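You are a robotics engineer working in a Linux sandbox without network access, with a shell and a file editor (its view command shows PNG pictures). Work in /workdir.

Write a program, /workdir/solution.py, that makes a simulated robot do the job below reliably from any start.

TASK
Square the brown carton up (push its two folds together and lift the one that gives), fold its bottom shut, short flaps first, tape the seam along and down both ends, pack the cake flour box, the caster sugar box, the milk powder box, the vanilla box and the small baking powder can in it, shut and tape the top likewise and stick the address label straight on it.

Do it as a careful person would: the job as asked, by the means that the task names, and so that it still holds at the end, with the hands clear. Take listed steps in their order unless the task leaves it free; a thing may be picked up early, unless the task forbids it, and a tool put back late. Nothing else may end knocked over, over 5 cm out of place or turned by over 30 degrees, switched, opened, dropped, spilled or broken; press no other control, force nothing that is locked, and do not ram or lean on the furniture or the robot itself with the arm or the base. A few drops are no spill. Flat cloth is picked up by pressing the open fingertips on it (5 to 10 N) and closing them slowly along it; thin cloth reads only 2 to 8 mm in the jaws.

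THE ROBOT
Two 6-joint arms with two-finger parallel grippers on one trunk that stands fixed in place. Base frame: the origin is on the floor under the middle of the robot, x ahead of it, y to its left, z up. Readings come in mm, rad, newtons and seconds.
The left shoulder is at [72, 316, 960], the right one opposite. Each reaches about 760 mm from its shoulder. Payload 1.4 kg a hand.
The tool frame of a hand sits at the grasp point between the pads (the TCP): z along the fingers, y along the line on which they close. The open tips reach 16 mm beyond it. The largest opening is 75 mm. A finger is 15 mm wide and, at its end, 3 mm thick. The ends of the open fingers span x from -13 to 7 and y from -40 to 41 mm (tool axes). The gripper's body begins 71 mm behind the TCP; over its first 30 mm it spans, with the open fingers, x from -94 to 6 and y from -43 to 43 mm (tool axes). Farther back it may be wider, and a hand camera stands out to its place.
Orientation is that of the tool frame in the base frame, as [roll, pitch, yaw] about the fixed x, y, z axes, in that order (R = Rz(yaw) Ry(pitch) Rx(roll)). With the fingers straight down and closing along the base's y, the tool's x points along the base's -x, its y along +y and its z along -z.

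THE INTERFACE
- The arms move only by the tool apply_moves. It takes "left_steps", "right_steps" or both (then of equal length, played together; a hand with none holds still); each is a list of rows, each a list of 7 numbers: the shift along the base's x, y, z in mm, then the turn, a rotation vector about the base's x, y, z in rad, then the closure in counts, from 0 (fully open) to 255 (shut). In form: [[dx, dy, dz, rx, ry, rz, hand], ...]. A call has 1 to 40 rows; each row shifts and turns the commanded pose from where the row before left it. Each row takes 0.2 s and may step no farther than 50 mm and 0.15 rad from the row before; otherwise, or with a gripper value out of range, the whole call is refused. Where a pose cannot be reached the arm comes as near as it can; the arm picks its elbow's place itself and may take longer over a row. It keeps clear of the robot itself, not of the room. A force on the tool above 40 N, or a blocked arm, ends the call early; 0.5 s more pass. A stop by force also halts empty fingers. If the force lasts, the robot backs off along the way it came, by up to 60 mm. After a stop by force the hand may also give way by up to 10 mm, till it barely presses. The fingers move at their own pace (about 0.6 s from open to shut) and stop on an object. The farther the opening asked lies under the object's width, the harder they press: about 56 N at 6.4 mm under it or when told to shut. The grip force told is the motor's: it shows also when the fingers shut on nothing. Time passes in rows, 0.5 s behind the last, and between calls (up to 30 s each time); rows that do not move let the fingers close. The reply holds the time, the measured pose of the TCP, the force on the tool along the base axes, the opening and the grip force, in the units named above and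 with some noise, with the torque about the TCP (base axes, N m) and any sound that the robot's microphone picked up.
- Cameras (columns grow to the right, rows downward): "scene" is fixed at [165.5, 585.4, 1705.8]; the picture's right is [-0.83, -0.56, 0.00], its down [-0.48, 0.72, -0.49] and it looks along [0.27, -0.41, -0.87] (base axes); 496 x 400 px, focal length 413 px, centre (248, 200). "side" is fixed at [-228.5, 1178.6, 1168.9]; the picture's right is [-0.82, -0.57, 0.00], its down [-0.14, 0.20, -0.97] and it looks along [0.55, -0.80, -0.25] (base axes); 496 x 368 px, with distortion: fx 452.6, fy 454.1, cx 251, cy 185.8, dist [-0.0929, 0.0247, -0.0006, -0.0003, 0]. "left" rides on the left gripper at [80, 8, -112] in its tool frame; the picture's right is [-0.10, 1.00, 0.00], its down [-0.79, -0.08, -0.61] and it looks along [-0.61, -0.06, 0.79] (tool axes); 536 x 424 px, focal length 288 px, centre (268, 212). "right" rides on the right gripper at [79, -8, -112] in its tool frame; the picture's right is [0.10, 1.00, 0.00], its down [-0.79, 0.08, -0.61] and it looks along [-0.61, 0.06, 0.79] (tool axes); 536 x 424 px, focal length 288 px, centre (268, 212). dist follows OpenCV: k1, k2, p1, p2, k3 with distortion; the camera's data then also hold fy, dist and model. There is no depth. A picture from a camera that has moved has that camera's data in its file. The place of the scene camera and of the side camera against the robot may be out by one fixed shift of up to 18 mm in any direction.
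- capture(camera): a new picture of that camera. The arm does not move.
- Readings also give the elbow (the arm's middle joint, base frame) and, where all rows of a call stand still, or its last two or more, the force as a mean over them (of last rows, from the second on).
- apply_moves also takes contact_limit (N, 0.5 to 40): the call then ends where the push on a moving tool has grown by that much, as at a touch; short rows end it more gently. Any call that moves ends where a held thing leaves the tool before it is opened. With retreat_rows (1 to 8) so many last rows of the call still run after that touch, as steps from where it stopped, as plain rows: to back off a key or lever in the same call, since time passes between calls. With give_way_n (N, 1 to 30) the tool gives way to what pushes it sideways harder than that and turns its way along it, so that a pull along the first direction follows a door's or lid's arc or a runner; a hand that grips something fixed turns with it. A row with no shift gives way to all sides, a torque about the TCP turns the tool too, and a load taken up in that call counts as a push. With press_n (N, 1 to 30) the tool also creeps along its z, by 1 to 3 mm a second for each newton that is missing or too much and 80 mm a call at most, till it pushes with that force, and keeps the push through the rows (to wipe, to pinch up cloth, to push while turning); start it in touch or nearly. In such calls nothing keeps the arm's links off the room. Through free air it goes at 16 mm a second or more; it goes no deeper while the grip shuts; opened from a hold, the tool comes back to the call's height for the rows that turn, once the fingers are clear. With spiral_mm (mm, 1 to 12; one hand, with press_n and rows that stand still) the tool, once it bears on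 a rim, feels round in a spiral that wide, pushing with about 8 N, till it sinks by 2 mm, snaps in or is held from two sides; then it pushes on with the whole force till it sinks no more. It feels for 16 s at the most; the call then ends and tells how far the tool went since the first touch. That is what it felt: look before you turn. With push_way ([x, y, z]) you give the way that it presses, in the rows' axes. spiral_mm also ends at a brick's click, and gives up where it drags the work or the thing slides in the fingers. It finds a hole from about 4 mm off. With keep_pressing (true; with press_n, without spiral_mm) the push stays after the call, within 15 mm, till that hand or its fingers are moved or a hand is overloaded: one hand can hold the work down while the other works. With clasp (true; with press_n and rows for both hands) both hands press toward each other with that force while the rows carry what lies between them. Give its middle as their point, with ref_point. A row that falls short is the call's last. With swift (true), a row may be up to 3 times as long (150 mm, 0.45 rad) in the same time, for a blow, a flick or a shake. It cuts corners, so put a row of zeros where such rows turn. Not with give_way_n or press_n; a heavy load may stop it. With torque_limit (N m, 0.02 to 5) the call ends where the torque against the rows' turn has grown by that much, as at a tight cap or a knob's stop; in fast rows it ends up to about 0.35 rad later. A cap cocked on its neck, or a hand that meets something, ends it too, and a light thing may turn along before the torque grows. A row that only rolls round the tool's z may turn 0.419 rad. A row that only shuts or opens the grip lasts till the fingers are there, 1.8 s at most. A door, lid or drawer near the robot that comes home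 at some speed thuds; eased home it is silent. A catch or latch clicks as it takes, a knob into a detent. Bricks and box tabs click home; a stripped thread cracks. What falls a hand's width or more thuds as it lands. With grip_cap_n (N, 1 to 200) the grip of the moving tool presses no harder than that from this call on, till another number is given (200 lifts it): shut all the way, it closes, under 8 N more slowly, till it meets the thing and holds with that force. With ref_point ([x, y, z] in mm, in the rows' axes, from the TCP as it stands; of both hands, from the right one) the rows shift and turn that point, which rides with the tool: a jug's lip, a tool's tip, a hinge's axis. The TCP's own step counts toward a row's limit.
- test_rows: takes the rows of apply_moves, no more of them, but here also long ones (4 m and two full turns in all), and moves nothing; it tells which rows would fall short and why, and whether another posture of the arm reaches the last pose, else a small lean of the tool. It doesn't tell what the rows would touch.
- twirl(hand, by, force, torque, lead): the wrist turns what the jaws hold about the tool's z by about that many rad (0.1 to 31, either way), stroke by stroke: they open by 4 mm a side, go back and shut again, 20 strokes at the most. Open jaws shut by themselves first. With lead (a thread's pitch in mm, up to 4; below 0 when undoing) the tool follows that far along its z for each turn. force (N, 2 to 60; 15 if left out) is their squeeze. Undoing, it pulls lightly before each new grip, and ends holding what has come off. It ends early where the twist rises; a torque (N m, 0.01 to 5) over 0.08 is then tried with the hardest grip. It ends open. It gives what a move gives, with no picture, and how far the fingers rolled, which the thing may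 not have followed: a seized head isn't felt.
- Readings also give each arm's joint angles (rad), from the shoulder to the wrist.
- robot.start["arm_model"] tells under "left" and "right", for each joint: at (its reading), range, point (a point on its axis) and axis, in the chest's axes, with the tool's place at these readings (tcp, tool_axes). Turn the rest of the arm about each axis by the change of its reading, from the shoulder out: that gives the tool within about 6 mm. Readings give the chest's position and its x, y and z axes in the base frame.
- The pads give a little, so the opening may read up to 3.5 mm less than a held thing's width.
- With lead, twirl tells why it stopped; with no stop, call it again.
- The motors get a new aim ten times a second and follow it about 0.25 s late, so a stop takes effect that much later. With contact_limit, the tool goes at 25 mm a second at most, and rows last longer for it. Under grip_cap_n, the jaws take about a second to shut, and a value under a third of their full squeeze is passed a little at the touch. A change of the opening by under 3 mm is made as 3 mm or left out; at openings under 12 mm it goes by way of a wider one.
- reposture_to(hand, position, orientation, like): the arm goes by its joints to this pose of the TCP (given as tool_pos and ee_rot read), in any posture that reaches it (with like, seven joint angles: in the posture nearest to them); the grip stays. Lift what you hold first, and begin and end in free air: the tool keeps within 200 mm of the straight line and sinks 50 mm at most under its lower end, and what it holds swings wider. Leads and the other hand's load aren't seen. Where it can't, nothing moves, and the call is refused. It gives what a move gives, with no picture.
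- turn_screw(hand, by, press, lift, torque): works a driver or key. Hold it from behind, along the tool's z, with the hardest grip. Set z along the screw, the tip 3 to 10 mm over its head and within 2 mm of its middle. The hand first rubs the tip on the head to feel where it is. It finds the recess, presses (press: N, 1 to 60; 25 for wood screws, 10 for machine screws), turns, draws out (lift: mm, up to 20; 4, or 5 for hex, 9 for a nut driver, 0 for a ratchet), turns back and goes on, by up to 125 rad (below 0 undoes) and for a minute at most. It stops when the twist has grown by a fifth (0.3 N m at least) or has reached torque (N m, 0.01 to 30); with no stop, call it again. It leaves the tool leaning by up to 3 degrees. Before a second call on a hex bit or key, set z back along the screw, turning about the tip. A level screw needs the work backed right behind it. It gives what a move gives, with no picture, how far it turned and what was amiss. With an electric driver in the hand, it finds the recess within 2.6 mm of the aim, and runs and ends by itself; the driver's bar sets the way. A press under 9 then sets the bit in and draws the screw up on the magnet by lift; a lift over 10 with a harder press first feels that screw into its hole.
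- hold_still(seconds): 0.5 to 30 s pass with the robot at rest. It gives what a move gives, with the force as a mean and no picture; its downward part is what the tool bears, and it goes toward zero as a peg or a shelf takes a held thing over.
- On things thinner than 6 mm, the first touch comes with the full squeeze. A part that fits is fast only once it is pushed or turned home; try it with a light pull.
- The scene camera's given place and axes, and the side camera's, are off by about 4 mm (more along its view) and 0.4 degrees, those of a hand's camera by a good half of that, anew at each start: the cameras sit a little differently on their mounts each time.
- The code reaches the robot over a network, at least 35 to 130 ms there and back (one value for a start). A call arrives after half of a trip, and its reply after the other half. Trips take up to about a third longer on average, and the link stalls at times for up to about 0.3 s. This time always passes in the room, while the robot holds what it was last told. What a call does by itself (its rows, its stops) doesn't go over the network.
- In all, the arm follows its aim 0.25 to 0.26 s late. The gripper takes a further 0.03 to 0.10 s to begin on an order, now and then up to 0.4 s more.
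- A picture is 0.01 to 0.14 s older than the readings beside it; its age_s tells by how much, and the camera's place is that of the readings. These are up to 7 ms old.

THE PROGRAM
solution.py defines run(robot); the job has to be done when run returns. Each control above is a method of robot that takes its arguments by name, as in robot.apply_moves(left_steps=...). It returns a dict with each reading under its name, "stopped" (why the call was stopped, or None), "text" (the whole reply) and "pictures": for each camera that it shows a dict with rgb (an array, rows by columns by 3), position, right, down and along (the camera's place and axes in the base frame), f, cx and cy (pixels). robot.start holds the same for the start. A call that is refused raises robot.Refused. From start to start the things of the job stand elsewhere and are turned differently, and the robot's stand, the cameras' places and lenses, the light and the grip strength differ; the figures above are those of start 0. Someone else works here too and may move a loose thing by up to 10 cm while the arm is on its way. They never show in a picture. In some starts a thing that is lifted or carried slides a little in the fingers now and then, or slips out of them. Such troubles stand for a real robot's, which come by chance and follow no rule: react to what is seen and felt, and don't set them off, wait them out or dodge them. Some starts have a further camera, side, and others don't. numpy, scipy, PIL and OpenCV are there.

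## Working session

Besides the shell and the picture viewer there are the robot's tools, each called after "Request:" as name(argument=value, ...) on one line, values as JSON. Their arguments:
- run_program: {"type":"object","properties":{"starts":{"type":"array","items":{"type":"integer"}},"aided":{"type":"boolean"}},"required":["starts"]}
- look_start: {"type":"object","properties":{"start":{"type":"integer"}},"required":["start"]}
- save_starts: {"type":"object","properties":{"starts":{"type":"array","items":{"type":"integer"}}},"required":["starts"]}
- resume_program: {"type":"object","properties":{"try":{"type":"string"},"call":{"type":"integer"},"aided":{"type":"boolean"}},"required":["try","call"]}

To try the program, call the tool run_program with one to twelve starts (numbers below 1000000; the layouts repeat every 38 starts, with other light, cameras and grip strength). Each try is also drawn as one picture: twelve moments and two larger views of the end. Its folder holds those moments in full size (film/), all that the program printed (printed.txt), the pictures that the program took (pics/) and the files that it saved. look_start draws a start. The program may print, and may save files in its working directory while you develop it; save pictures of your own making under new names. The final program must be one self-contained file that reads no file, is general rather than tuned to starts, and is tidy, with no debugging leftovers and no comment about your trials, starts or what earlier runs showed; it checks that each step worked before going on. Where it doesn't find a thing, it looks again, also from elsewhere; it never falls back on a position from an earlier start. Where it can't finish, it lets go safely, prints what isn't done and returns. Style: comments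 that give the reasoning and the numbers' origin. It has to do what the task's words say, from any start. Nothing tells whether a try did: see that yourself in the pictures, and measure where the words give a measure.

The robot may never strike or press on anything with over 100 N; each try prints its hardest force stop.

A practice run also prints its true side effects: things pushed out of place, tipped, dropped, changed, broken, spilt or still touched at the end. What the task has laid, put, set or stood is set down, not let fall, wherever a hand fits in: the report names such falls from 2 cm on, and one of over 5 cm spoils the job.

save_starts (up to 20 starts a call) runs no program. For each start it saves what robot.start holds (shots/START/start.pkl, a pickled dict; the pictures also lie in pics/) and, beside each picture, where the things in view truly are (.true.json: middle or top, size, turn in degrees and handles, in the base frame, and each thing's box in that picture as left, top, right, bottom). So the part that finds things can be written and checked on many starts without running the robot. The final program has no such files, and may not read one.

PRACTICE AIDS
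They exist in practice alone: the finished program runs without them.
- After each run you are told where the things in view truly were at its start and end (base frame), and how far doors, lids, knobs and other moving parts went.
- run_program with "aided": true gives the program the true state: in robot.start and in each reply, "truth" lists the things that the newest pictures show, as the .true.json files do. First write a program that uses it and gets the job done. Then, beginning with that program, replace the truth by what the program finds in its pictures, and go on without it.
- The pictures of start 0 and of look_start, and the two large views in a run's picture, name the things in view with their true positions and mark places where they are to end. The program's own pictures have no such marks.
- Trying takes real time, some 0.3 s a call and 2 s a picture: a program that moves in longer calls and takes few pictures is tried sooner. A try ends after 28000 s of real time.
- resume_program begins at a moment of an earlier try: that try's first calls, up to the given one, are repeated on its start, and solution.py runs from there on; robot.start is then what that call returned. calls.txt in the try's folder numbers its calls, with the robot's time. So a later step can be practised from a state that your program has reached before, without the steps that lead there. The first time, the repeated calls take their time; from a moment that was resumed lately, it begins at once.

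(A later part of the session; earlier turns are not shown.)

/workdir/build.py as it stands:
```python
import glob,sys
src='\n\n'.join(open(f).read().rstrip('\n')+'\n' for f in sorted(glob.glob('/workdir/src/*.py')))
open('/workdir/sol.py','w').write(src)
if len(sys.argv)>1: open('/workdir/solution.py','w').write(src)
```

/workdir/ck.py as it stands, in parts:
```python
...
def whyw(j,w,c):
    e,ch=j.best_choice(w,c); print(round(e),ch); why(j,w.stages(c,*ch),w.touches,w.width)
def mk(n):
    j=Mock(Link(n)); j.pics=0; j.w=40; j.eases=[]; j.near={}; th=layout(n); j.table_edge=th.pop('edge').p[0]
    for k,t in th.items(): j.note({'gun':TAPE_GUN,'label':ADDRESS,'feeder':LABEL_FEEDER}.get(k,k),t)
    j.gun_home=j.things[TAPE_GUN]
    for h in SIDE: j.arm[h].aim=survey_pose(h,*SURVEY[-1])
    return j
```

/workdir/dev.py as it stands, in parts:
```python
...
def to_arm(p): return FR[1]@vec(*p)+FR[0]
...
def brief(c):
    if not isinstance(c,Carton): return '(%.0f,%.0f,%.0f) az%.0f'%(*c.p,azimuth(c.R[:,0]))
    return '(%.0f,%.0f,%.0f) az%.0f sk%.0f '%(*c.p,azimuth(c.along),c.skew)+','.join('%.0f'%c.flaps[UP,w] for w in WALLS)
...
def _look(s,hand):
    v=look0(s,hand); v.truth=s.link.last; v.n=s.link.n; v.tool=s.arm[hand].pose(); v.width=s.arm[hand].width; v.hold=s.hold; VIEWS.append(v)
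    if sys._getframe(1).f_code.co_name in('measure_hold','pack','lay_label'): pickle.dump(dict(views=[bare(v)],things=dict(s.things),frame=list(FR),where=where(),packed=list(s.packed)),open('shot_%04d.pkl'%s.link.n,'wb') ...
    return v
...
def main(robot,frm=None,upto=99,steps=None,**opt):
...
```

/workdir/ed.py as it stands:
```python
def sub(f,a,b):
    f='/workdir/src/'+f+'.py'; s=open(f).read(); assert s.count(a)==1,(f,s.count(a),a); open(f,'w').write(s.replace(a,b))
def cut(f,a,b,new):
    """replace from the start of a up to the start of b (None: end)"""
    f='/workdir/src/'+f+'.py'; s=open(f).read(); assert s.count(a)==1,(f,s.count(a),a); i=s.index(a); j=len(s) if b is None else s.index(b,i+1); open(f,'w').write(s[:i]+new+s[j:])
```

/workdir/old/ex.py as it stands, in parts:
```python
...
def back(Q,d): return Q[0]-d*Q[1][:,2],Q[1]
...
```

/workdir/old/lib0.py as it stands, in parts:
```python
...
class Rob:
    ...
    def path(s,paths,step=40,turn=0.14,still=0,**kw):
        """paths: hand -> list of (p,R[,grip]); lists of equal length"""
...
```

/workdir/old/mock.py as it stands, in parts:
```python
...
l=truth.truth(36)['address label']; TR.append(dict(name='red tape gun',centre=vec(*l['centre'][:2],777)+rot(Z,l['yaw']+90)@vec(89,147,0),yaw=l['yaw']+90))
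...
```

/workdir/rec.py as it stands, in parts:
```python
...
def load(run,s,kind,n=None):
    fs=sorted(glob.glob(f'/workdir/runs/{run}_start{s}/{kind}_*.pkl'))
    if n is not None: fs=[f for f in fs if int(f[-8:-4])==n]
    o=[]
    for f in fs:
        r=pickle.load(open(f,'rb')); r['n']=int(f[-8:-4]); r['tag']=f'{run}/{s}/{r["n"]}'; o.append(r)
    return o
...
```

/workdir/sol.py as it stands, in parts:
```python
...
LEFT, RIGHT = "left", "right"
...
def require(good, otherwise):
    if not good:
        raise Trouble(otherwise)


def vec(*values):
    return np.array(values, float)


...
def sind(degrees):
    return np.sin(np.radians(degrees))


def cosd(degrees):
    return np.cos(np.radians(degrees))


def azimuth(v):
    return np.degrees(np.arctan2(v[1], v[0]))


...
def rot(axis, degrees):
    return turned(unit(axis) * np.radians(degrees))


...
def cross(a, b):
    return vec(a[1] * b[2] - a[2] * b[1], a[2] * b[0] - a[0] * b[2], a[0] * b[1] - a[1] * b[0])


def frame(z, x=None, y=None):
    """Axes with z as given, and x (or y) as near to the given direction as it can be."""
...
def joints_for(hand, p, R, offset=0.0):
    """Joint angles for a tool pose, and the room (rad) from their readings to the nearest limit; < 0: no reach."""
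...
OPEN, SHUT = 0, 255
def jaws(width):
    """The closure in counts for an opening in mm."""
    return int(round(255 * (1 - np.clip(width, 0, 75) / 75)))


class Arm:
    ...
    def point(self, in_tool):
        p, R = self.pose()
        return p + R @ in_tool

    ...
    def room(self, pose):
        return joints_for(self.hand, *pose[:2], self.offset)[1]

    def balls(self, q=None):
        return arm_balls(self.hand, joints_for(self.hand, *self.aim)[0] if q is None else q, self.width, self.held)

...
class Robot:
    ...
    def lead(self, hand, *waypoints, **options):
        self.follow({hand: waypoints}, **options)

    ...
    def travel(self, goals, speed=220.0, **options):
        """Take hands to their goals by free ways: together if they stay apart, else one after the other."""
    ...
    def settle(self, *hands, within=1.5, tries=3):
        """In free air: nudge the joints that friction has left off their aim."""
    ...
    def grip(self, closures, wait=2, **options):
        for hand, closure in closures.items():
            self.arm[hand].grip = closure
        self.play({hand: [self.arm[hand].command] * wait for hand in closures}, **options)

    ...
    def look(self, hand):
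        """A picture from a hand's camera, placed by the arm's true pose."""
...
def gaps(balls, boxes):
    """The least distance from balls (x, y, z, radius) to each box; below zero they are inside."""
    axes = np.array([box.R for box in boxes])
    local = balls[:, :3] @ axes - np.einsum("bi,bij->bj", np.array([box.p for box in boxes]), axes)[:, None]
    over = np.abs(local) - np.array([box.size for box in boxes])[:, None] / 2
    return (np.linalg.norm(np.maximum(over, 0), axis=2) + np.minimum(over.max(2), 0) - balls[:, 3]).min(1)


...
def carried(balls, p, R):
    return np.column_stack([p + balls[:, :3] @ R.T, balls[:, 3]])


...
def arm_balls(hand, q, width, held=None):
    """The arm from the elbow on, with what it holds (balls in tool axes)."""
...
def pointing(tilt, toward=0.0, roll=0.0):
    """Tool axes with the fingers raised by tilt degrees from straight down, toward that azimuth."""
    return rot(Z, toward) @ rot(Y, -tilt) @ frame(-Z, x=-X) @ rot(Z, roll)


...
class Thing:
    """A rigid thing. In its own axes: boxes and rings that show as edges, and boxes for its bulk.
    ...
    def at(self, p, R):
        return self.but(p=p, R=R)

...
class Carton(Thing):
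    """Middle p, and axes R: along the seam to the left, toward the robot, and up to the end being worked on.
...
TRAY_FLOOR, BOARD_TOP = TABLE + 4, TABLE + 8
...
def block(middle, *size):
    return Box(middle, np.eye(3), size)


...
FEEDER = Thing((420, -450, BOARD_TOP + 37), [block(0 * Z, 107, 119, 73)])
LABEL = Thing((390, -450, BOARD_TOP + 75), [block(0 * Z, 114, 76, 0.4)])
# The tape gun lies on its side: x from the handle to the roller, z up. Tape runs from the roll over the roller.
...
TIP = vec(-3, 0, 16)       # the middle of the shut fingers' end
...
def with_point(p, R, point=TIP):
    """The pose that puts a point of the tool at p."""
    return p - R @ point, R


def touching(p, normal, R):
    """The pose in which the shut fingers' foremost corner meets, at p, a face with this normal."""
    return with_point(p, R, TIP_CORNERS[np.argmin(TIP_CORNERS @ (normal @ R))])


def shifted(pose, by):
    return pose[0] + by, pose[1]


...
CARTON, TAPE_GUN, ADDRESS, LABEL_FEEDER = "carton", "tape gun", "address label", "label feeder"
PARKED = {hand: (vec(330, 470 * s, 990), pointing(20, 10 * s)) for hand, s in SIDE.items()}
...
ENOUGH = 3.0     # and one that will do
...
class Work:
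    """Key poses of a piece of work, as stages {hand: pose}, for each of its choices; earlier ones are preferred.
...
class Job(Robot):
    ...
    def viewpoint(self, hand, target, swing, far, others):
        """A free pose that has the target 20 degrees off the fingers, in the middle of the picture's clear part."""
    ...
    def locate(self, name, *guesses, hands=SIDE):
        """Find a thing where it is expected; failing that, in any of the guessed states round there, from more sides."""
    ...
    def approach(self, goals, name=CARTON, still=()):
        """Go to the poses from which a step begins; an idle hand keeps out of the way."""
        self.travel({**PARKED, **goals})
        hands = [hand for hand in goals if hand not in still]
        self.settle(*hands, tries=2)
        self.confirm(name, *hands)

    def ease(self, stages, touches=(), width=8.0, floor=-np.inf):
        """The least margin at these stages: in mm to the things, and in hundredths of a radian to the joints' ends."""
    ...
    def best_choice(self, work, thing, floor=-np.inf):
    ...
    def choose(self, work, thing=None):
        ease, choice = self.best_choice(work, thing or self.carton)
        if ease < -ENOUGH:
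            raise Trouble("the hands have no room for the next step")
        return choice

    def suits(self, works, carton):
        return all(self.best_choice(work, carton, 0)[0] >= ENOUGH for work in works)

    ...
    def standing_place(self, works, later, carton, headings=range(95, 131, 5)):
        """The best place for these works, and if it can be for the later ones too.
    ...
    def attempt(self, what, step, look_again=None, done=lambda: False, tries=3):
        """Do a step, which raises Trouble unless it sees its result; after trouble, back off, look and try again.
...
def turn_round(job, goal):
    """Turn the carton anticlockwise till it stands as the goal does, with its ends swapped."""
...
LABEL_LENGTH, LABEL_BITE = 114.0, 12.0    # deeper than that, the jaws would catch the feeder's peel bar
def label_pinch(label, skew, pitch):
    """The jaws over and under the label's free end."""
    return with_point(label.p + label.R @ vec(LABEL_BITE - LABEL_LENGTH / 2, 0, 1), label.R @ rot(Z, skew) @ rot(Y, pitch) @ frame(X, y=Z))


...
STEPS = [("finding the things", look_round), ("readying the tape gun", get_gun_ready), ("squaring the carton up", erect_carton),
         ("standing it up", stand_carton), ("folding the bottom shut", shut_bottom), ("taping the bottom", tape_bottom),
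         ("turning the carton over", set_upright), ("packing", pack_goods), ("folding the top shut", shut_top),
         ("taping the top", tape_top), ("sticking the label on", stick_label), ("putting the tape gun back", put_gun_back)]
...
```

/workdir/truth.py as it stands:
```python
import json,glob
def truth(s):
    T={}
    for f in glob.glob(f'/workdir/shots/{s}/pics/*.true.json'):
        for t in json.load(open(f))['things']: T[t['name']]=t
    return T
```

```bash
cd /workdir && export OPENBLAS_NUM_THREADS=1; cat ck.py; cat > /tmp/a.py <<'E'
from ck import *
for n in (1,7,29,2,18,20):
    j=mk(n); l=j.things[ADDRESS]; print(n,dev.brief(l) if 0 else (l.p,azimuth(l.R[:,0])),j.best_choice(PINCHING,l))
j=mk(1); whyw(j,PINCHING,j.things[ADDRESS])
E
python3 - < /tmp/a.py
```

```text
# load a run's checkpoint (or a locate record) into the offline mock
import sys; sys.argv=sys.argv[:1]
from mock import *
import glob
def ck(run,s,k,loc=None):
    n,d,fr=pickle.load(open(f'/workdir/runs/{run}_start{s}/ck_{k}.pkl','rb'))
    j=Mock(Link(0)); j.pics=0; j.w=40; j.eases=[]; j.near={}; j.__dict__.update(d)
    if loc:
        r=pickle.load(open(f'/workdir/runs/{run}_start{s}/loc_{loc:04d}.pkl','rb'))
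        for nm,t in r['things'].items(): j.note(nm,t)
        j.note(r['name'],r['result'])
    return j
def why(j,stages,touches=(),width=8.):
    for k,st in enumerate(stages):
        o={}; B={}
        for h in SIDE:
            if h in st:
                q,room=joints_for(h,*st[h][:2],j.arm[h].offset); o[h[0]+' room']=100*room; B[h]=arm_balls(h,q,width)
                if room<.1: o[h[0]+' q'+str(np.round(q,2))]=-99
                for n,b in j.room.things.items():
                    if n not in (CARTON,*touches): o[h[0]+'|'+n]=gaps(B[h],b).min()
                if CARTON in st: o[h[0]+'|c']=gaps(B[h][B[h][:,3]>0],st[CARTON].boxes()).min()+8
        if len(B)==2: o['l|r']=apartness(B[LEFT],B[RIGHT])-20
        print(' ',k,*['%s=%.0f'%x for x in o.items() if x[1]<14])
def whyw(j,w,c):
    e,ch=j.best_choice(w,c); print(round(e),ch); why(j,w.stages(c,*ch),w.touches,w.width)
def mk(n):
    j=Mock(Link(n)); j.pics=0; j.w=40; j.eases=[]; j.near={}; th=layout(n); j.table_edge=th.pop('edge').p[0]
    for k,t in th.items(): j.note({'gun':TAPE_GUN,'label':ADDRESS,'feeder':LABEL_FEEDER}.get(k,k),t)
    j.gun_home=j.things[TAPE_GUN]
    for h in SIDE: j.arm[h].aim=survey_pose(h,*SURVEY[-1])
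    return j
1 (array([ 306., -392.,  823.]), np.float64(-2.0)) (np.float64(-17.903474011089884), (15, 55))
7 (array([ 344., -357.,  823.]), np.float64(-1.0)) (np.float64(-1.4406572751846873), (15, 55))
29 (array([ 345., -355.,  823.]), np.float64(-7.0)) (np.float64(-2.1839742856996036), (15, 55))
2 (array([ 344., -559.,  823.]), np.float64(10.0)) (np.float64(26.45805157060559), (15, 35))
18 (array([ 320., -459.,  823.]), np.float64(0.0)) (np.float64(24.63098833543779), (15, 45))
20 (array([ 320., -359.,  823.]), np.float64(0.0)) (np.float64(-11.046535485709796), (15, 55))
-18 (15, 55)
  0 r|robot=0
  1 r|robot=-18
  2
```

```bash
cd /workdir && export OPENBLAS_NUM_THREADS=1 && cat > /tmp/a.py <<'E'
from ck import *
for n in (1,20,7,29):
    j=mk(n); l=j.things[ADDRESS]
    for skew in (15,24):
      o=[]
      for pitch in (45,55,62):
        for w in (36,26):
            p=label_pinch(l,skew,pitch); q=shifted(p,-24*l.R@rot(Z,skew)@X); B=arm_balls(RIGHT,joints_for(RIGHT,*q)[0],w)
            g=[gaps(B[k:k+1],j.room.things['robot']).min() for k in range(len(B))]; k=np.argmin(g)
            o.append('p%d w%d %3.0f/%3.0f r%.2f %s'%(pitch,w,j.ease([{RIGHT:p}],PINCHING.touches,w),g[k],j.arm[RIGHT].room(q),np.int32((B[k,:3]-q[0])@q[1]) if w==36 else ''))
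      print(n,skew,*o)
E
python3 - < /tmp/a.py; ls runs/066*/ runs/066*/pics | head -40
```

```text
1 15 p45 w36 -12/-21 r0.30 [  7 -43 -57] p45 w26 -12/-18 r0.30  p55 w36   0/-11 r0.34 [  7 -42 -58] p55 w26   0/ -8 r0.34  p62 w36  12/ -4 r0.39 [  6 -39 -47] p62 w26  12/  0 r0.39 
1 24 p45 w36  -7/ -9 r0.43 [  7 -39 -47] p45 w26  -7/ -8 r0.43  p55 w36   3/ -9 r0.45 [  6 -42 -58] p55 w26   3/ -8 r0.45  p62 w36  14/ -2 r0.48 [  7 -43 -57] p62 w26  14/  0 r0.48 
20 15 p45 w36   3/-18 r0.21 [ -5 -33 -74] p45 w26   3/-18 r0.21  p55 w36  13/ -3 r0.27 [ -6 -33 -74] p55 w26  13/ -3 r0.27  p62 w36  23/  3 r0.33 [  6 -42 -58] p62 w26  23/  7 r0.33 
20 24 p45 w36   8/-14 r0.34 [ -6 -32 -74] p45 w26   8/-14 r0.34  p55 w36  17/ -2 r0.37 [ -6 -32 -75] p55 w26  17/ -2 r0.37  p62 w36  27/  7 r0.42 [  6 -43 -57] p62 w26  27/ 10 r0.42 
7 15 p45 w36  21/  3 r0.20 [ -6 -32 -75] p45 w26  21/  3 r0.20  p55 w36  32/ 13 r0.29 [ -5 -33 -74] p55 w26  32/ 13 r0.29  p62 w36  40/ 24 r0.36 [ -5 -32 -75] p62 w26  40/ 24 r0.36 
7 24 p45 w36  25/  9 r0.33 [ -6 -33 -74] p45 w26  25/  9 r0.33  p55 w36  40/ 18 r0.39 [ -6 -33 -75] p55 w26  40/ 18 r0.39  p62 w36  48/ 28 r0.45 [ -6 -33 -74] p62 w26  48/ 28 r0.45 
29 15 p45 w36  12/  2 r0.09 [ -5 -33 -74] p45 w26  12/  2 r0.09  p55 w36  25/ 12 r0.21 [ -6 -33 -74] p55 w26  25/ 12 r0.21  p62 w36  35/ 23 r0.29 [ -6 -33 -74] p62 w26  35/ 23 r0.29 
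29 24 p45 w36  23/  6 r0.22 [ -6 -33 -74] p45 w26  23/  6 r0.22  p55 w36  33/ 16 r0.30 [ -5 -32 -75] p55 w26  33/ 16 r0.30  p62 w36  41/ 26 r0.37 [ -5 -33 -74] p62 w26  41/ 26 r0.37 
runs/066_start36/:
calls.txt
ck_laid.pkl
ck_loose.pkl
film
film.png
lag.pkl
log.txt
pics
printed.txt
solution.py

runs/066_start36/pics:
758_scene.json
758_scene.png
763_scene.json
763_scene.png
764_left.json
764_left.png
766_scene.json
766_scene.png
767_left.json
767_left.png
769_scene.json
769_scene.png
770_left.json
770_left.png
772_scene.json
772_scene.png
773_left.json
773_left.png
776_scene.json
776_scene.png
777_left.json
777_left.png
779_scene.json
779_scene.png
780_left.json
780_left.png
782_scene.json
```

```bash
cd /workdir && cat runs/066_start36/log.txt | cut -c1-200 | head -30; grep -n "def lay_label" -A28 old/ex2.py | cut -c1-200; ls runs/066_start36/pics/*scene.png runs/065_start36/pics/*scene.png | tail -30 | tr '\n' ' '; cat crop.py
```

```text
 #684 p [405.5  12.6 792.2] az 31 el 0 pitch -90 skew 90.6 tf=90 tl=90 tb=90 tr=90 bf=90 bl=90 bb=90 br=90 res 0.5/4
over #690 [ 2.1  0.1 62.8] yaw -0.361347727831248 39 [876.0, 943.0] tip [-18.9  -1.9  86.5] [-4.  -0.8 -0.3]
z52 #693 [ 1.2  0.6 29.8] yaw 0.638652272168752 37 [844.0, 908.0] tip [-20.6  -0.9  50.2] [0.3 0.1 3.3]
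z20 #696 [-4.4  2.9 13.8] yaw 0.638652272168752 16 [844.0, 875.0] tip [-33.8   1.2  17.2] [0.6 1.3 3.3]
z6 #699 [-4.4  2.9  6.8] yaw 0.638652272168752 3 [844.0, 862.0] tip [-35.3   1.2   3.4] [0.5 0.8 2. ]
== CK laid call 700 t 1182.0
open #703 [-5.8  2.6  4.8] yaw 0.638652272168752 1 [844.0, 858.0] tip [-34.9   1.2   4.9] [0.7 1.1 2. ]
back12 #706 [-5.8  2.6  2.8] yaw 0.638652272168752 3 [844.0, 854.0] tip [-45.6   0.5   6.6] [ 2.3  2.7 -2.8]
back40 #709 [-6.6  3.1 -0.2] yaw 0.638652272168752 2 [844.0, 847.0] tip [-74.9   0.9   6.7] [ 2.1  0.8 -2.7]
away #712 [-6.6  3.1 -0.2] yaw 0.638652272168752 2 [844.0, 847.0] tip [-95.9   1.7  46.3] [ 2.8  2.6 -3.1]
== CK loose call 713 t 1189.3
216:def lay_label(r,c,skew=23,depth=19):
217-    a=r.arm[RIGHT]; al=unit(c.R[:,0]*[1,1,0]); al*=np.sign(al[0]); left=cross(Z,al); top=c.p+54*Z; mid=top-36*left; C=np.column_stack([al,left,Z])
218-    k=np.radians(skew); long=vec(-np.sin(k),0,np.cos(k)); Lh=np.column_stack([long,cross(Y,long),Y])
219-    def H(s,z,pitch): R=C@rot(Y,pitch)@Lh.T; return mid+s*al+z*Z-R@vec(-3,0,16),R
220-    s0=-57+depth; cams=('scene','left')
221-    def tell(tag):
222-        t=peek(r,cams).get('address label',{}); print(tag,f'#{r.link.n}',C.T@(vec(*t['centre'])-SHIFT-mid) if t else None,'yaw',t.get('yaw',0)+90-azimuth(al),t.get('tilt'),t.get('foot_top_z'),'tip
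223-    r.travel({LEFT:(vec(380,200,990),pointing(45,-70)),RIGHT:H(s0+18,85,25)}); r.settle(RIGHT,tries=2); tell('over')
224-    r.line(RIGHT,*H(s0+16,52,25),speed=40,wait=1); tell('z52')
225-    r.follow({RIGHT:[H(s0+7,35,25),H(s0+2,20,25)]},speed=30,wait=1); tell('z20')
226-    r.follow({RIGHT:[H(s0,6,25)]},speed=30,wait=1); tell('z6'); ck(r,'laid',dict(c=c))
227-    r.grip({RIGHT:jaws(10)},wait=4); tell('open')
228-    r.line(RIGHT,*H(s0-12,9,25),speed=30,wait=1); tell('back12')
229-    r.line(RIGHT,*H(s0-40,10,25),speed=30,wait=1); tell('back40')
230-    r.line(RIGHT,*H(s0-60,50,25),speed=60,wait=1); tell('away'); ck(r,'loose',dict(c=c))
runs/065_start36/pics/732_scene.png runs/065_start36/pics/736_scene.png runs/065_start36/pics/740_scene.png runs/065_start36/pics/744_scene.png runs/065_start36/pics/748_scene.png runs/065_start36/pics/752_scene.png runs/066_start36/pics/758_scene.png runs/066_start36/pics/763_scene.png runs/066_start36/pics/766_scene.png runs/066_start36/pics/769_scene.png runs/066_start36/pics/772_scene.png runs/066_start36/pics/776_scene.png runs/066_start36/pics/779_scene.png runs/066_start36/pics/782_scene.png runs/066_start36/pics/785_scene.png import sys,glob,cv2,numpy as np
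# crop.py scale  file:x0,y0,x1,y1 ...   (hand pics are turned upright first)
s=float(sys.argv[1]); ims=[]
for a in sys.argv[2:]:
    f,b=a.split(':'); f=sorted(glob.glob(f))[-1]; im=cv2.imread(f)
    if f.endswith(('left.png','right.png')): im=im[::-1,::-1]
    x0,y0,x1,y1=map(int,b.split(',')); ims.append(cv2.resize(im[y0:y1,x0:x1],None,fx=s,fy=s,interpolation=cv2.INTER_CUBIC))
H=max(i.shape[0] for i in ims); cv2.imwrite('v/a.png',np.hstack([np.pad(i,((0,H-i.shape[0]),(0,4),(0,0))) for i in ims]))
```

```bash
cd /workdir && sed -n 190,215p old/ex2.py | cut -c1-260; grep -v "^ *#" runs/065_start36/log.txt | tail -12 | cut -c1-200; python3 crop.py 1.6 "runs/066_start36/pics/764_left.png:100,60,436,424" "runs/066_start36/pics/763_scene.png:150,60,400,287" "runs/066_start36/pics/770_left.png:100,60,436,424"
```

```text
    off=lambda i,g,f=0,z=0:{h:(ways[h][i][0]+g*ns[h]+z*Z,ways[h][i][1],-f*ns[h]) for h in SIDE}
    r.travel({h:P[:2] for h,P in off(0,15,0,45).items()}); r.settle(*SIDE,tries=1)
    both(r,[off(0,15),off(0,6,0),off(1,0,F)],speed=60,wait=2); d=see(r,c,'spread'); print(tips(r)); r.link.hold_still(seconds=hold)
    both(r,[off(0,4),off(0,8,0,45)],speed=70,wait=1); return see(r,d,'rest')

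def hold_shorts(r,c,twist=88,across=31):
    a=r.arm[RIGHT]; a.grip=SHUT; a.touch=SOLE; g=Long(c,BOTTOM)
    def S(z):
        p,R=sole(c,BOTTOM,0,z,twist,0,10,37); return p+across*g.out,R
    r.travel({RIGHT:S(62)}); r.settle(RIGHT,tries=1)
    r.follow({RIGHT:[S(35),(*S(-6),-4*Z)]},speed=60,wait=1); d=see(r,c,'held'); show(r,RIGHT)
    return d,[(*S(10),0*Z),S(95)]
def tell_label(r,tag,cams=('scene','right')):
    t=peek(r,cams).get('address label',{}); p,R=r.arm[RIGHT].pose()
    print(tag,f'#{r.link.n}',t.get('centre'),t.get('size'),t.get('yaw'),t.get('tilt'),t.get('foot_top_z'),'in hand',R.T@(vec(*t['centre'])-SHIFT-p) if t else None,'w',r.arm[RIGHT].width)
def take_label(r,az=30,pitch=30,depth=20):
    l=truth.truth(36)['address label']; p,G=vec(*l['centre'])-SHIFT,rot(Z,l['yaw']+90); a=r.arm[RIGHT]
    R=G@rot(Z,az)@rot(Y,pitch)@frame(X,y=Z); way=G@rot(Z,az)@X; P=p+G@vec(-57+depth,0,1)-R@vec(-3,0,16)
    r.room.things['feeder']=[Box(p*[1,1,0]+784*Z+37*G[:,0],G,(118,120,76)),Box(p,G,(114,76,2))]
    a.grip=jaws(36); r.travel({RIGHT:(P-42*way,R),LEFT:(vec(300,60,1000),pointing(50,-60))}); r.settle(RIGHT,tries=2); tell_label(r,'before',('scene','left','right'))
    r.line(RIGHT,P,speed=40,wait=1); tell_label(r,'in',('scene','left','right'))
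    r.grip({RIGHT:SHUT},wait=5); tell_label(r,'shut',('scene','left','right'))
    r.shift(RIGHT,12*Z-10*way,speed=30,wait=1); tell_label(r,'up12',('scene','left','right'))
    r.shift(RIGHT,40*Z-20*way,speed=40,wait=1); tell_label(r,'up52',('scene','left','right'))
    r.shift(RIGHT,60*Z,speed=60,wait=2); tell_label(r,'up112',('scene','left','right'))
    return G
before #662 [393.0, -417.0, 823.0] [76.0, 114.0, 0.0] -88.0 0 [822.0, 824.0] in hand [-24.3  38.7  80.6] w 35.9
in #666 [393.0, -417.0, 826.0] [76.0, 114.0, 0.0] -88.0 0 [823.0, 829.0] in hand [-23.7  16.1  44.1] w 35.9
shut #670 [386.0, -414.0, 848.0] [76.0, 114.0, 0.0] -88.0 38 [824.0, 872.0] in hand [-17.3  37.9  28.6] w 7.6
up12 #674 [380.0, -414.0, 851.0] [76.0, 114.0, 0.0] -86.0 40 [825.0, 877.0] in hand [-15.7  38.5  30.3] w 7.0
up52 #678 [365.0, -425.0, 865.0] [76.0, 114.0, 0.0] -85.0 18 [853.0, 878.0] in hand [-20.4  28.1  42.7] w 5.1
up112 #682 [358.0, -435.0, 917.0] [76.0, 114.0, 0.0] -78.0 46 [874.0, 961.0] in hand [-17.5  -7.6  50. ] w 0.3
== CK label call 683 t 1166.5
```

View /workdir/v/a.png

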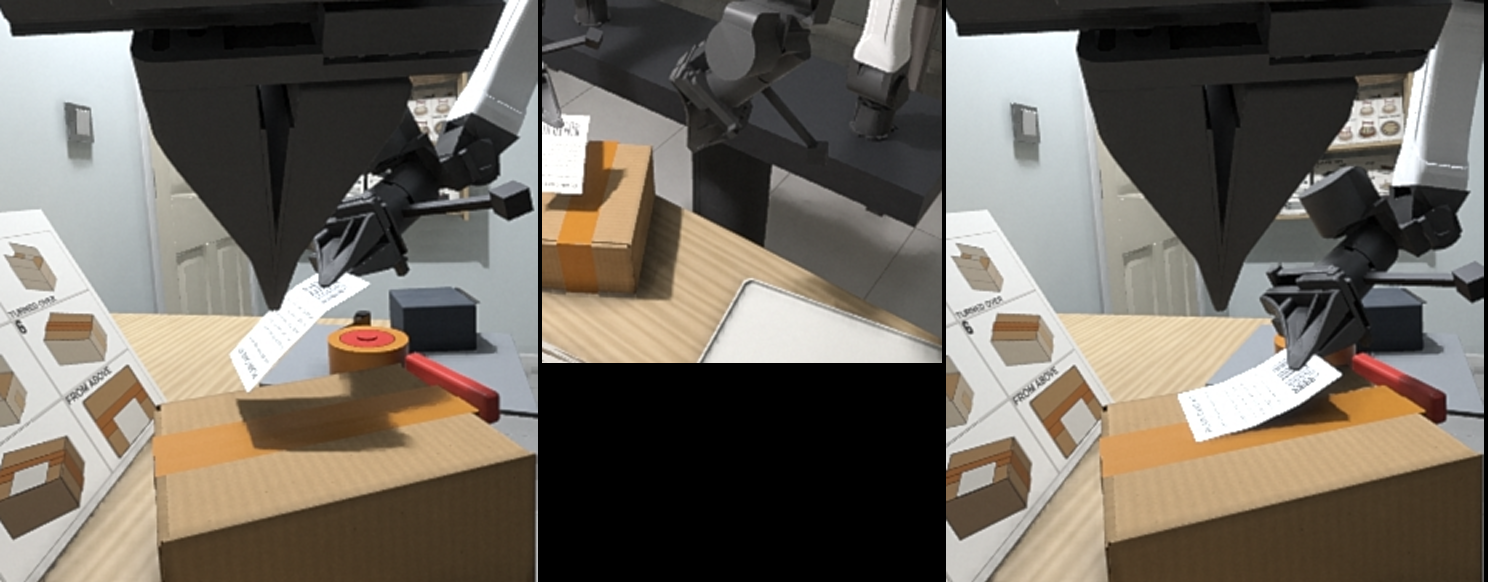

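```bash
cd /workdir && ls runs/065_start36/pics/ | grep png | tail -18 | tr '\n' ' '; python3 crop.py 1.7 "runs/065_start36/pics/733_left.png:130,130,430,380" "runs/065_start36/pics/737_left.png:130,130,430,380" "runs/065_start36/pics/741_left.png:130,130,430,380"; python3 - <<'E'
import json
t=json.load(open('/workdir/shots/36/pics/000_scene.true.json')) if 0 else None
import glob
for f in glob.glob('/workdir/shots/36/pics/*.true.json'):
    d=json.load(open(f)); d=d if isinstance(d,list) else d.get('things',d)
    for x in d:
        if 'label' in x['name'] or 'feed' in x['name'] or 'dispens' in x['name']: print(f[-20:],x)
E
```

```text
732_scene.png 733_left.png 734_right.png 736_scene.png 737_left.png 738_right.png 740_scene.png 741_left.png 742_right.png 744_scene.png 745_left.png 746_right.png 748_scene.png 749_left.png 750_right.png 752_scene.png 753_left.png 754_right.png s/000_side.true.json {'name': 'address label', 'centre': [393.0, -417.0, 823.0], 'size': [76.0, 114.0, 0.0], 'yaw': -88.0, 'tilt': 0, 'foot_top_z': [822.0, 824.0], 'box': [272, 236, 318, 248]}
/000_scene.true.json {'name': 'address label', 'centre': [393.0, -417.0, 823.0], 'size': [76.0, 114.0, 0.0], 'yaw': -88.0, 'tilt': 0, 'foot_top_z': [822.0, 824.0], 'box': [49, 105, 98, 132]}
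/000_right.true.json {'name': 'address label', 'centre': [393.0, -417.0, 823.0], 'size': [76.0, 114.0, 0.0], 'yaw': -88.0, 'tilt': 0, 'foot_top_z': [822.0, 824.0]}
s/000_left.true.json {'name': 'address label', 'centre': [393.0, -417.0, 823.0], 'size': [76.0, 114.0, 0.0], 'yaw': -88.0, 'tilt': 0, 'foot_top_z': [822.0, 824.0]}
```

View /workdir/v/a.png

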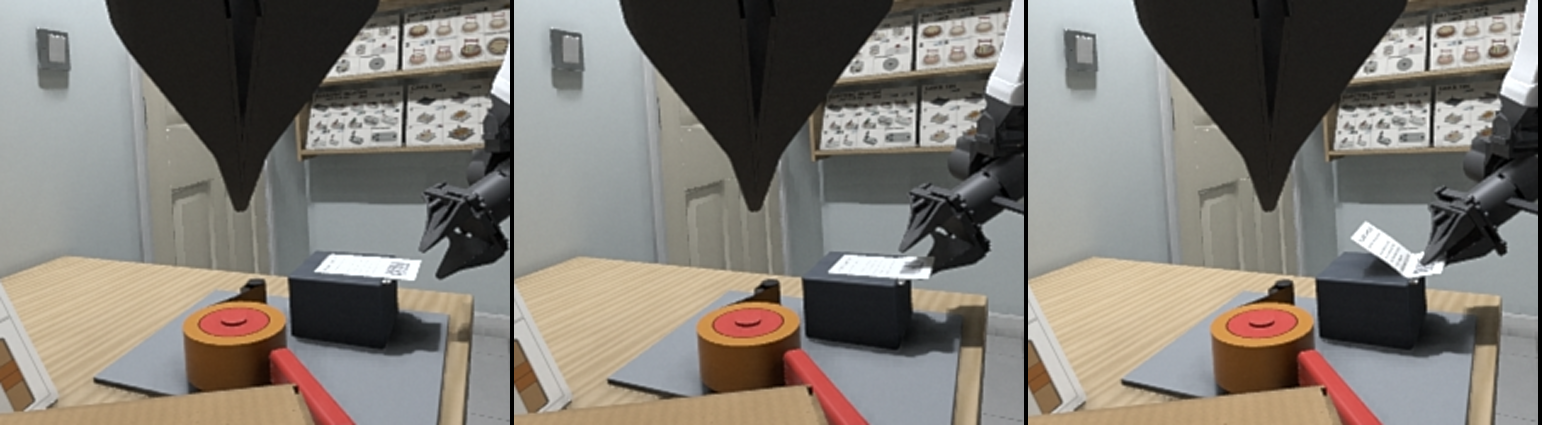

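```bash
cd /workdir && export OPENBLAS_NUM_THREADS=1 && cat > src/m_label.py <<'E'
# ----------------------------------------------------------------------------------------------
# The label. As the leaflet shows it: lengthwise on one long flap, centred, from the edge to the seam.
# ----------------------------------------------------------------------------------------------
LABEL_BITE = 15.0    # the label overhangs the feeder's peel bar by some 22 mm


def label_axes(skew):
    """The tool's axes in those of the pinched end; the hand is skewed to stay clear of the robot."""
    return rot(Z, skew) @ frame(X, y=Z)


def label_jaws(pitch):
    """The opening at which the upper fingertip passes 9 mm over the label while the lower one is under it."""
    return (LABEL_BITE * sind(pitch) + 13) / cosd(pitch)


def label_pinch(label, skew, pitch, back, height, width):
    """The lower finger's face under the label's free end, or so far back from there and over it."""
    R, end = label.R @ rot(Y, pitch), label.p + label.R @ vec(-LABEL_LENGTH / 2 - back, 0, height)
    return with_point(end + R @ vec(LABEL_BITE, 0, width / 2), R @ label_axes(skew))


def label_place(carton):
    """On the long flap to the right, its free end toward the robot."""
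    along = carton.along * np.sign(carton.along[0])
    return LABEL.at(carton.top + 36 * cross(along, Z), np.column_stack([along, cross(Z, along), Z]))


def laying(carton, hold, back, height):
    """The hand with the label's far end dipped by 25 degrees, the pinched end so far back from its place and over it."""
    place = label_place(carton)
    R = place.R @ rot(Y, 25) @ hold.T
    return with_point(place.p + place.R @ vec(LABEL_BITE - LABEL_LENGTH / 2 - back, 0, height), R)


def label_press(carton, tilt, along, height):
    place = label_place(carton)
    return touching(place.p + place.R @ vec(along, 0, height), Z, pointing(tilt, azimuth(place.p - vec(60, -300, 0))))


# The far end touches first; then the hand comes down on an arc about it, opens a little and draws back.
LAYING_ARC = (-18, 85), (-16, 52), (-7, 35), (-2, 20), (0, 6)
DRAWING_BACK = (12, 9), (40, 10), (60, 50)
PINCHING = Work(lambda label, pitch, skew: [{RIGHT: label_pinch(label, skew, pitch, *place, label_jaws(pitch))} for place in ((21, -4), (0, 90))],
                (35, 45, 53, 60), (15, 24, 5), touches=(ADDRESS, LABEL_FEEDER), width=40, enough=ENOUGH)
PRESSING = Work(lambda carton, tilt: [{RIGHT: label_press(carton, tilt, along, height)} for along, height in ((-45, 0), (45, 0), (0, 40))],
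                (20, 32, 44), touches=(ADDRESS,))


def take_label(job, pitch, skew):
    """The hand cannot lie level here. So the lower finger first lifts the free end, which the jaws then bend down."""
    label, arm, width = job.things[ADDRESS], job.arm[RIGHT], label_jaws(pitch)

    def pose(back, height, opening=width):
        return *label_pinch(label, skew, pitch, back, height, opening), 0 * Z, jaws(opening)

    arm.grip, arm.touch = jaws(width), TIP
    job.approach({RIGHT: pose(21, 35)[:2]}, ADDRESS)
    job.lead(RIGHT, pose(21, -4), speed=60, wait=1)
    job.settle(RIGHT, tries=2)
    job.lead(RIGHT, pose(0, -4), pose(0, 25), speed=30, wait=1)
    job.look(LEFT)
    job.lead(RIGHT, pose(0, 34, 0), speed=12, wait=3)
    job.look(LEFT)
    require(arm.width < 2, "the fingers caught the feeder")
    del job.room.things[ADDRESS]
    p, R = label_axes(skew).T @ vec(LABEL_LENGTH / 2 - LABEL_BITE, 0, 0) + TIP, label_axes(skew).T
    arm.held = carried(np.array(list(product((-50, 0, 50), (-30, 30), (-8,), (16.0,)))), p, R)
    job.lead(RIGHT, pose(0, 70, 0), pose(0, 110, 0), speed=40, wait=1)
    job.look(LEFT)


def lay_label(job):
    label, arm = job.locate(ADDRESS, hands=[RIGHT]), job.arm[RIGHT]
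    pitch, skew = job.choose(PINCHING, label)
    hold = label_axes(skew).T
    works = [Work(lambda carton: [{RIGHT: laying(carton, hold, *place)} for place in LAYING_ARC[::4] + DRAWING_BACK[1:]]), PRESSING]
    if not job.suits(works, job.carton):
        turn_round(job, job.standing_place(works, [], job.carton, range(25, 81, 5)))
    take_label(job, pitch, skew)
    carton = job.carton
    job.travel({RIGHT: laying(carton, hold, *LAYING_ARC[0])})
    job.settle(RIGHT, tries=2)
    job.look(RIGHT)
    job.lead(RIGHT, *(laying(carton, hold, *place) for place in LAYING_ARC[1:]), speed=30, wait=1)
    job.grip({RIGHT: jaws(10)}, wait=4)
    arm.held = None
    job.lead(RIGHT, *(laying(carton, hold, *place) for place in DRAWING_BACK), speed=30)
    job.locate(ADDRESS, label_place(carton))


def press_label(job):
    carton, arm, (tilt,) = job.carton, job.arm[RIGHT], job.choose(PRESSING)
    arm.grip, arm.touch = SHUT, TIP
    job.approach({RIGHT: label_press(carton, tilt, 0, 40)})
    for along in (38, 0, -38):
        job.lead(RIGHT, *((*label_press(carton, tilt, along, height), -force * Z) for height, force in ((15, 0), (-2, 0), (-2, 7))), speed=40, wait=3)
        job.lead(RIGHT, (*label_press(carton, tilt, along, 0), 0 * Z), label_press(carton, tilt, along, 15), speed=60)
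    job.lead(RIGHT, label_press(carton, tilt, -38, 40))
    job.locate(ADDRESS)


def stick_label(job):
    on_feeder = job.things[ADDRESS]
    job.attempt("lay the label on", lambda: lay_label(job), lambda: job.locate(ADDRESS, on_feeder, hands=[RIGHT]))
    job.attempt("press the label down", lambda: press_label(job))
E
cat > /tmp/a.py <<'E'
from ed import *
sub('e_things','LABEL = Thing((390, -450, BOARD_TOP + 75), [block(0 * Z, 114, 76, 0.4)])','LABEL_LENGTH, LABEL_WIDTH = 114.0, 76.0\nLABEL = Thing((390, -450, BOARD_TOP + 75), [block(0 * Z, LABEL_LENGTH, LABEL_WIDTH, 0.4)])')
E
python3 - < /tmp/a.py; python3 build.py; cat > /tmp/a.py <<'E'
from ck import *
for n in range(38):
    j=mk(n); l=j.things[ADDRESS]; e,c=j.best_choice(PINCHING,l); print(n,c,round(e),end=' | ')
E
python3 - < /tmp/a.py; cat stub.sh
```

```text
0 (35, 15) 53 | 1 (60, 5) 0 | 2 (35, 15) 34 | 3 (35, 15) 51 | 4 (35, 15) 42 | 5 (35, 15) 20 | 6 (35, 15) 16 | 7 (45, 15) 13 | 8 (35, 15) 35 | 9 (35, 15) 53 | 10 (35, 15) 53 | 11 (35, 15) 12 | 12 (35, 15) 53 | 13 (35, 15) 32 | 14 (35, 15) 24 | 15 (35, 15) 13 | 16 (35, 15) 15 | 17 (35, 15) 39 | 18 (35, 15) 12 | 19 (35, 15) 53 | 20 (53, 24) 4 | 21 (35, 15) 53 | 22 (35, 15) 12 | 23 (35, 15) 32 | 24 (35, 15) 15 | 25 (35, 15) 43 | 26 (35, 15) 47 | 27 (45, 15) 11 | 28 (35, 15) 12 | 29 (45, 15) 9 | 30 (35, 15) 53 | 31 (35, 15) 27 | 32 (35, 15) 29 | 33 (35, 15) 13 | 34 (35, 15) 38 | 35 (35, 15) 48 | 36 (35, 15) 20 | 37 (35, 15) 53 | cd /workdir; python3 build.py
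cat > solution.py <<E
import sys; sys.path.insert(0,'/workdir')
from dev import *
def run(robot): main(robot,$1)
E
python3 -c "import solution" && echo ok
```

```bash
cd /workdir && export OPENBLAS_NUM_THREADS=1 && sed -i "s/in('measure_hold','pack','lay_label')/in('measure_hold','pack','lay_label','take_label','test')/" dev.py && cat > solution.py <<'E'
import sys; sys.path.insert(0,'/workdir')
from dev import *
import dev
def test(job):
    job.locate(ADDRESS,hands=[RIGHT]); l=job.things[ADDRESS]; pitch,skew=job.choose(PINCHING,l); print(pitch,skew)
    PARKED[LEFT]=job.viewpoint(LEFT,l.p+vec(-30,130,30),-10,330,None)
    take_label(job,pitch,skew); a=job.arm[RIGHT]
    c=Carton(vec(440,40,794),rot(Z,55)@np.diag([1,1,1.])); job.travel({LEFT:(vec(330,470,990),pointing(20,10))})
    job.travel({RIGHT:laying(c,label_axes(skew).T,*LAYING_ARC[0])}); job.settle(RIGHT,tries=2)
    PARKED[LEFT]=(vec(330,470,990),pointing(20,10))
    for swing in (0,-40):
        job.travel({LEFT:job.viewpoint(LEFT,a.point(TIP)+45*c.along-35*Z,swing,330,a.balls())}); job.grip({LEFT:SHUT},wait=3); job.look(LEFT)
    t=job.link.last.get(ADDRESS); p,R=a.pose()
    if t: print('label',t,'in hand',label_axes(skew)@(R.T@(to_arm(t['centre'])-p)-TIP),'w',a.width)
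    pickle.dump((p,R,skew),open('held.pkl','wb'))
STEPS[1:]=[('test',test)]
def run(robot): main(robot,override=True)
E
python3 -c "import solution" && echo ok
```

```text
ok
```

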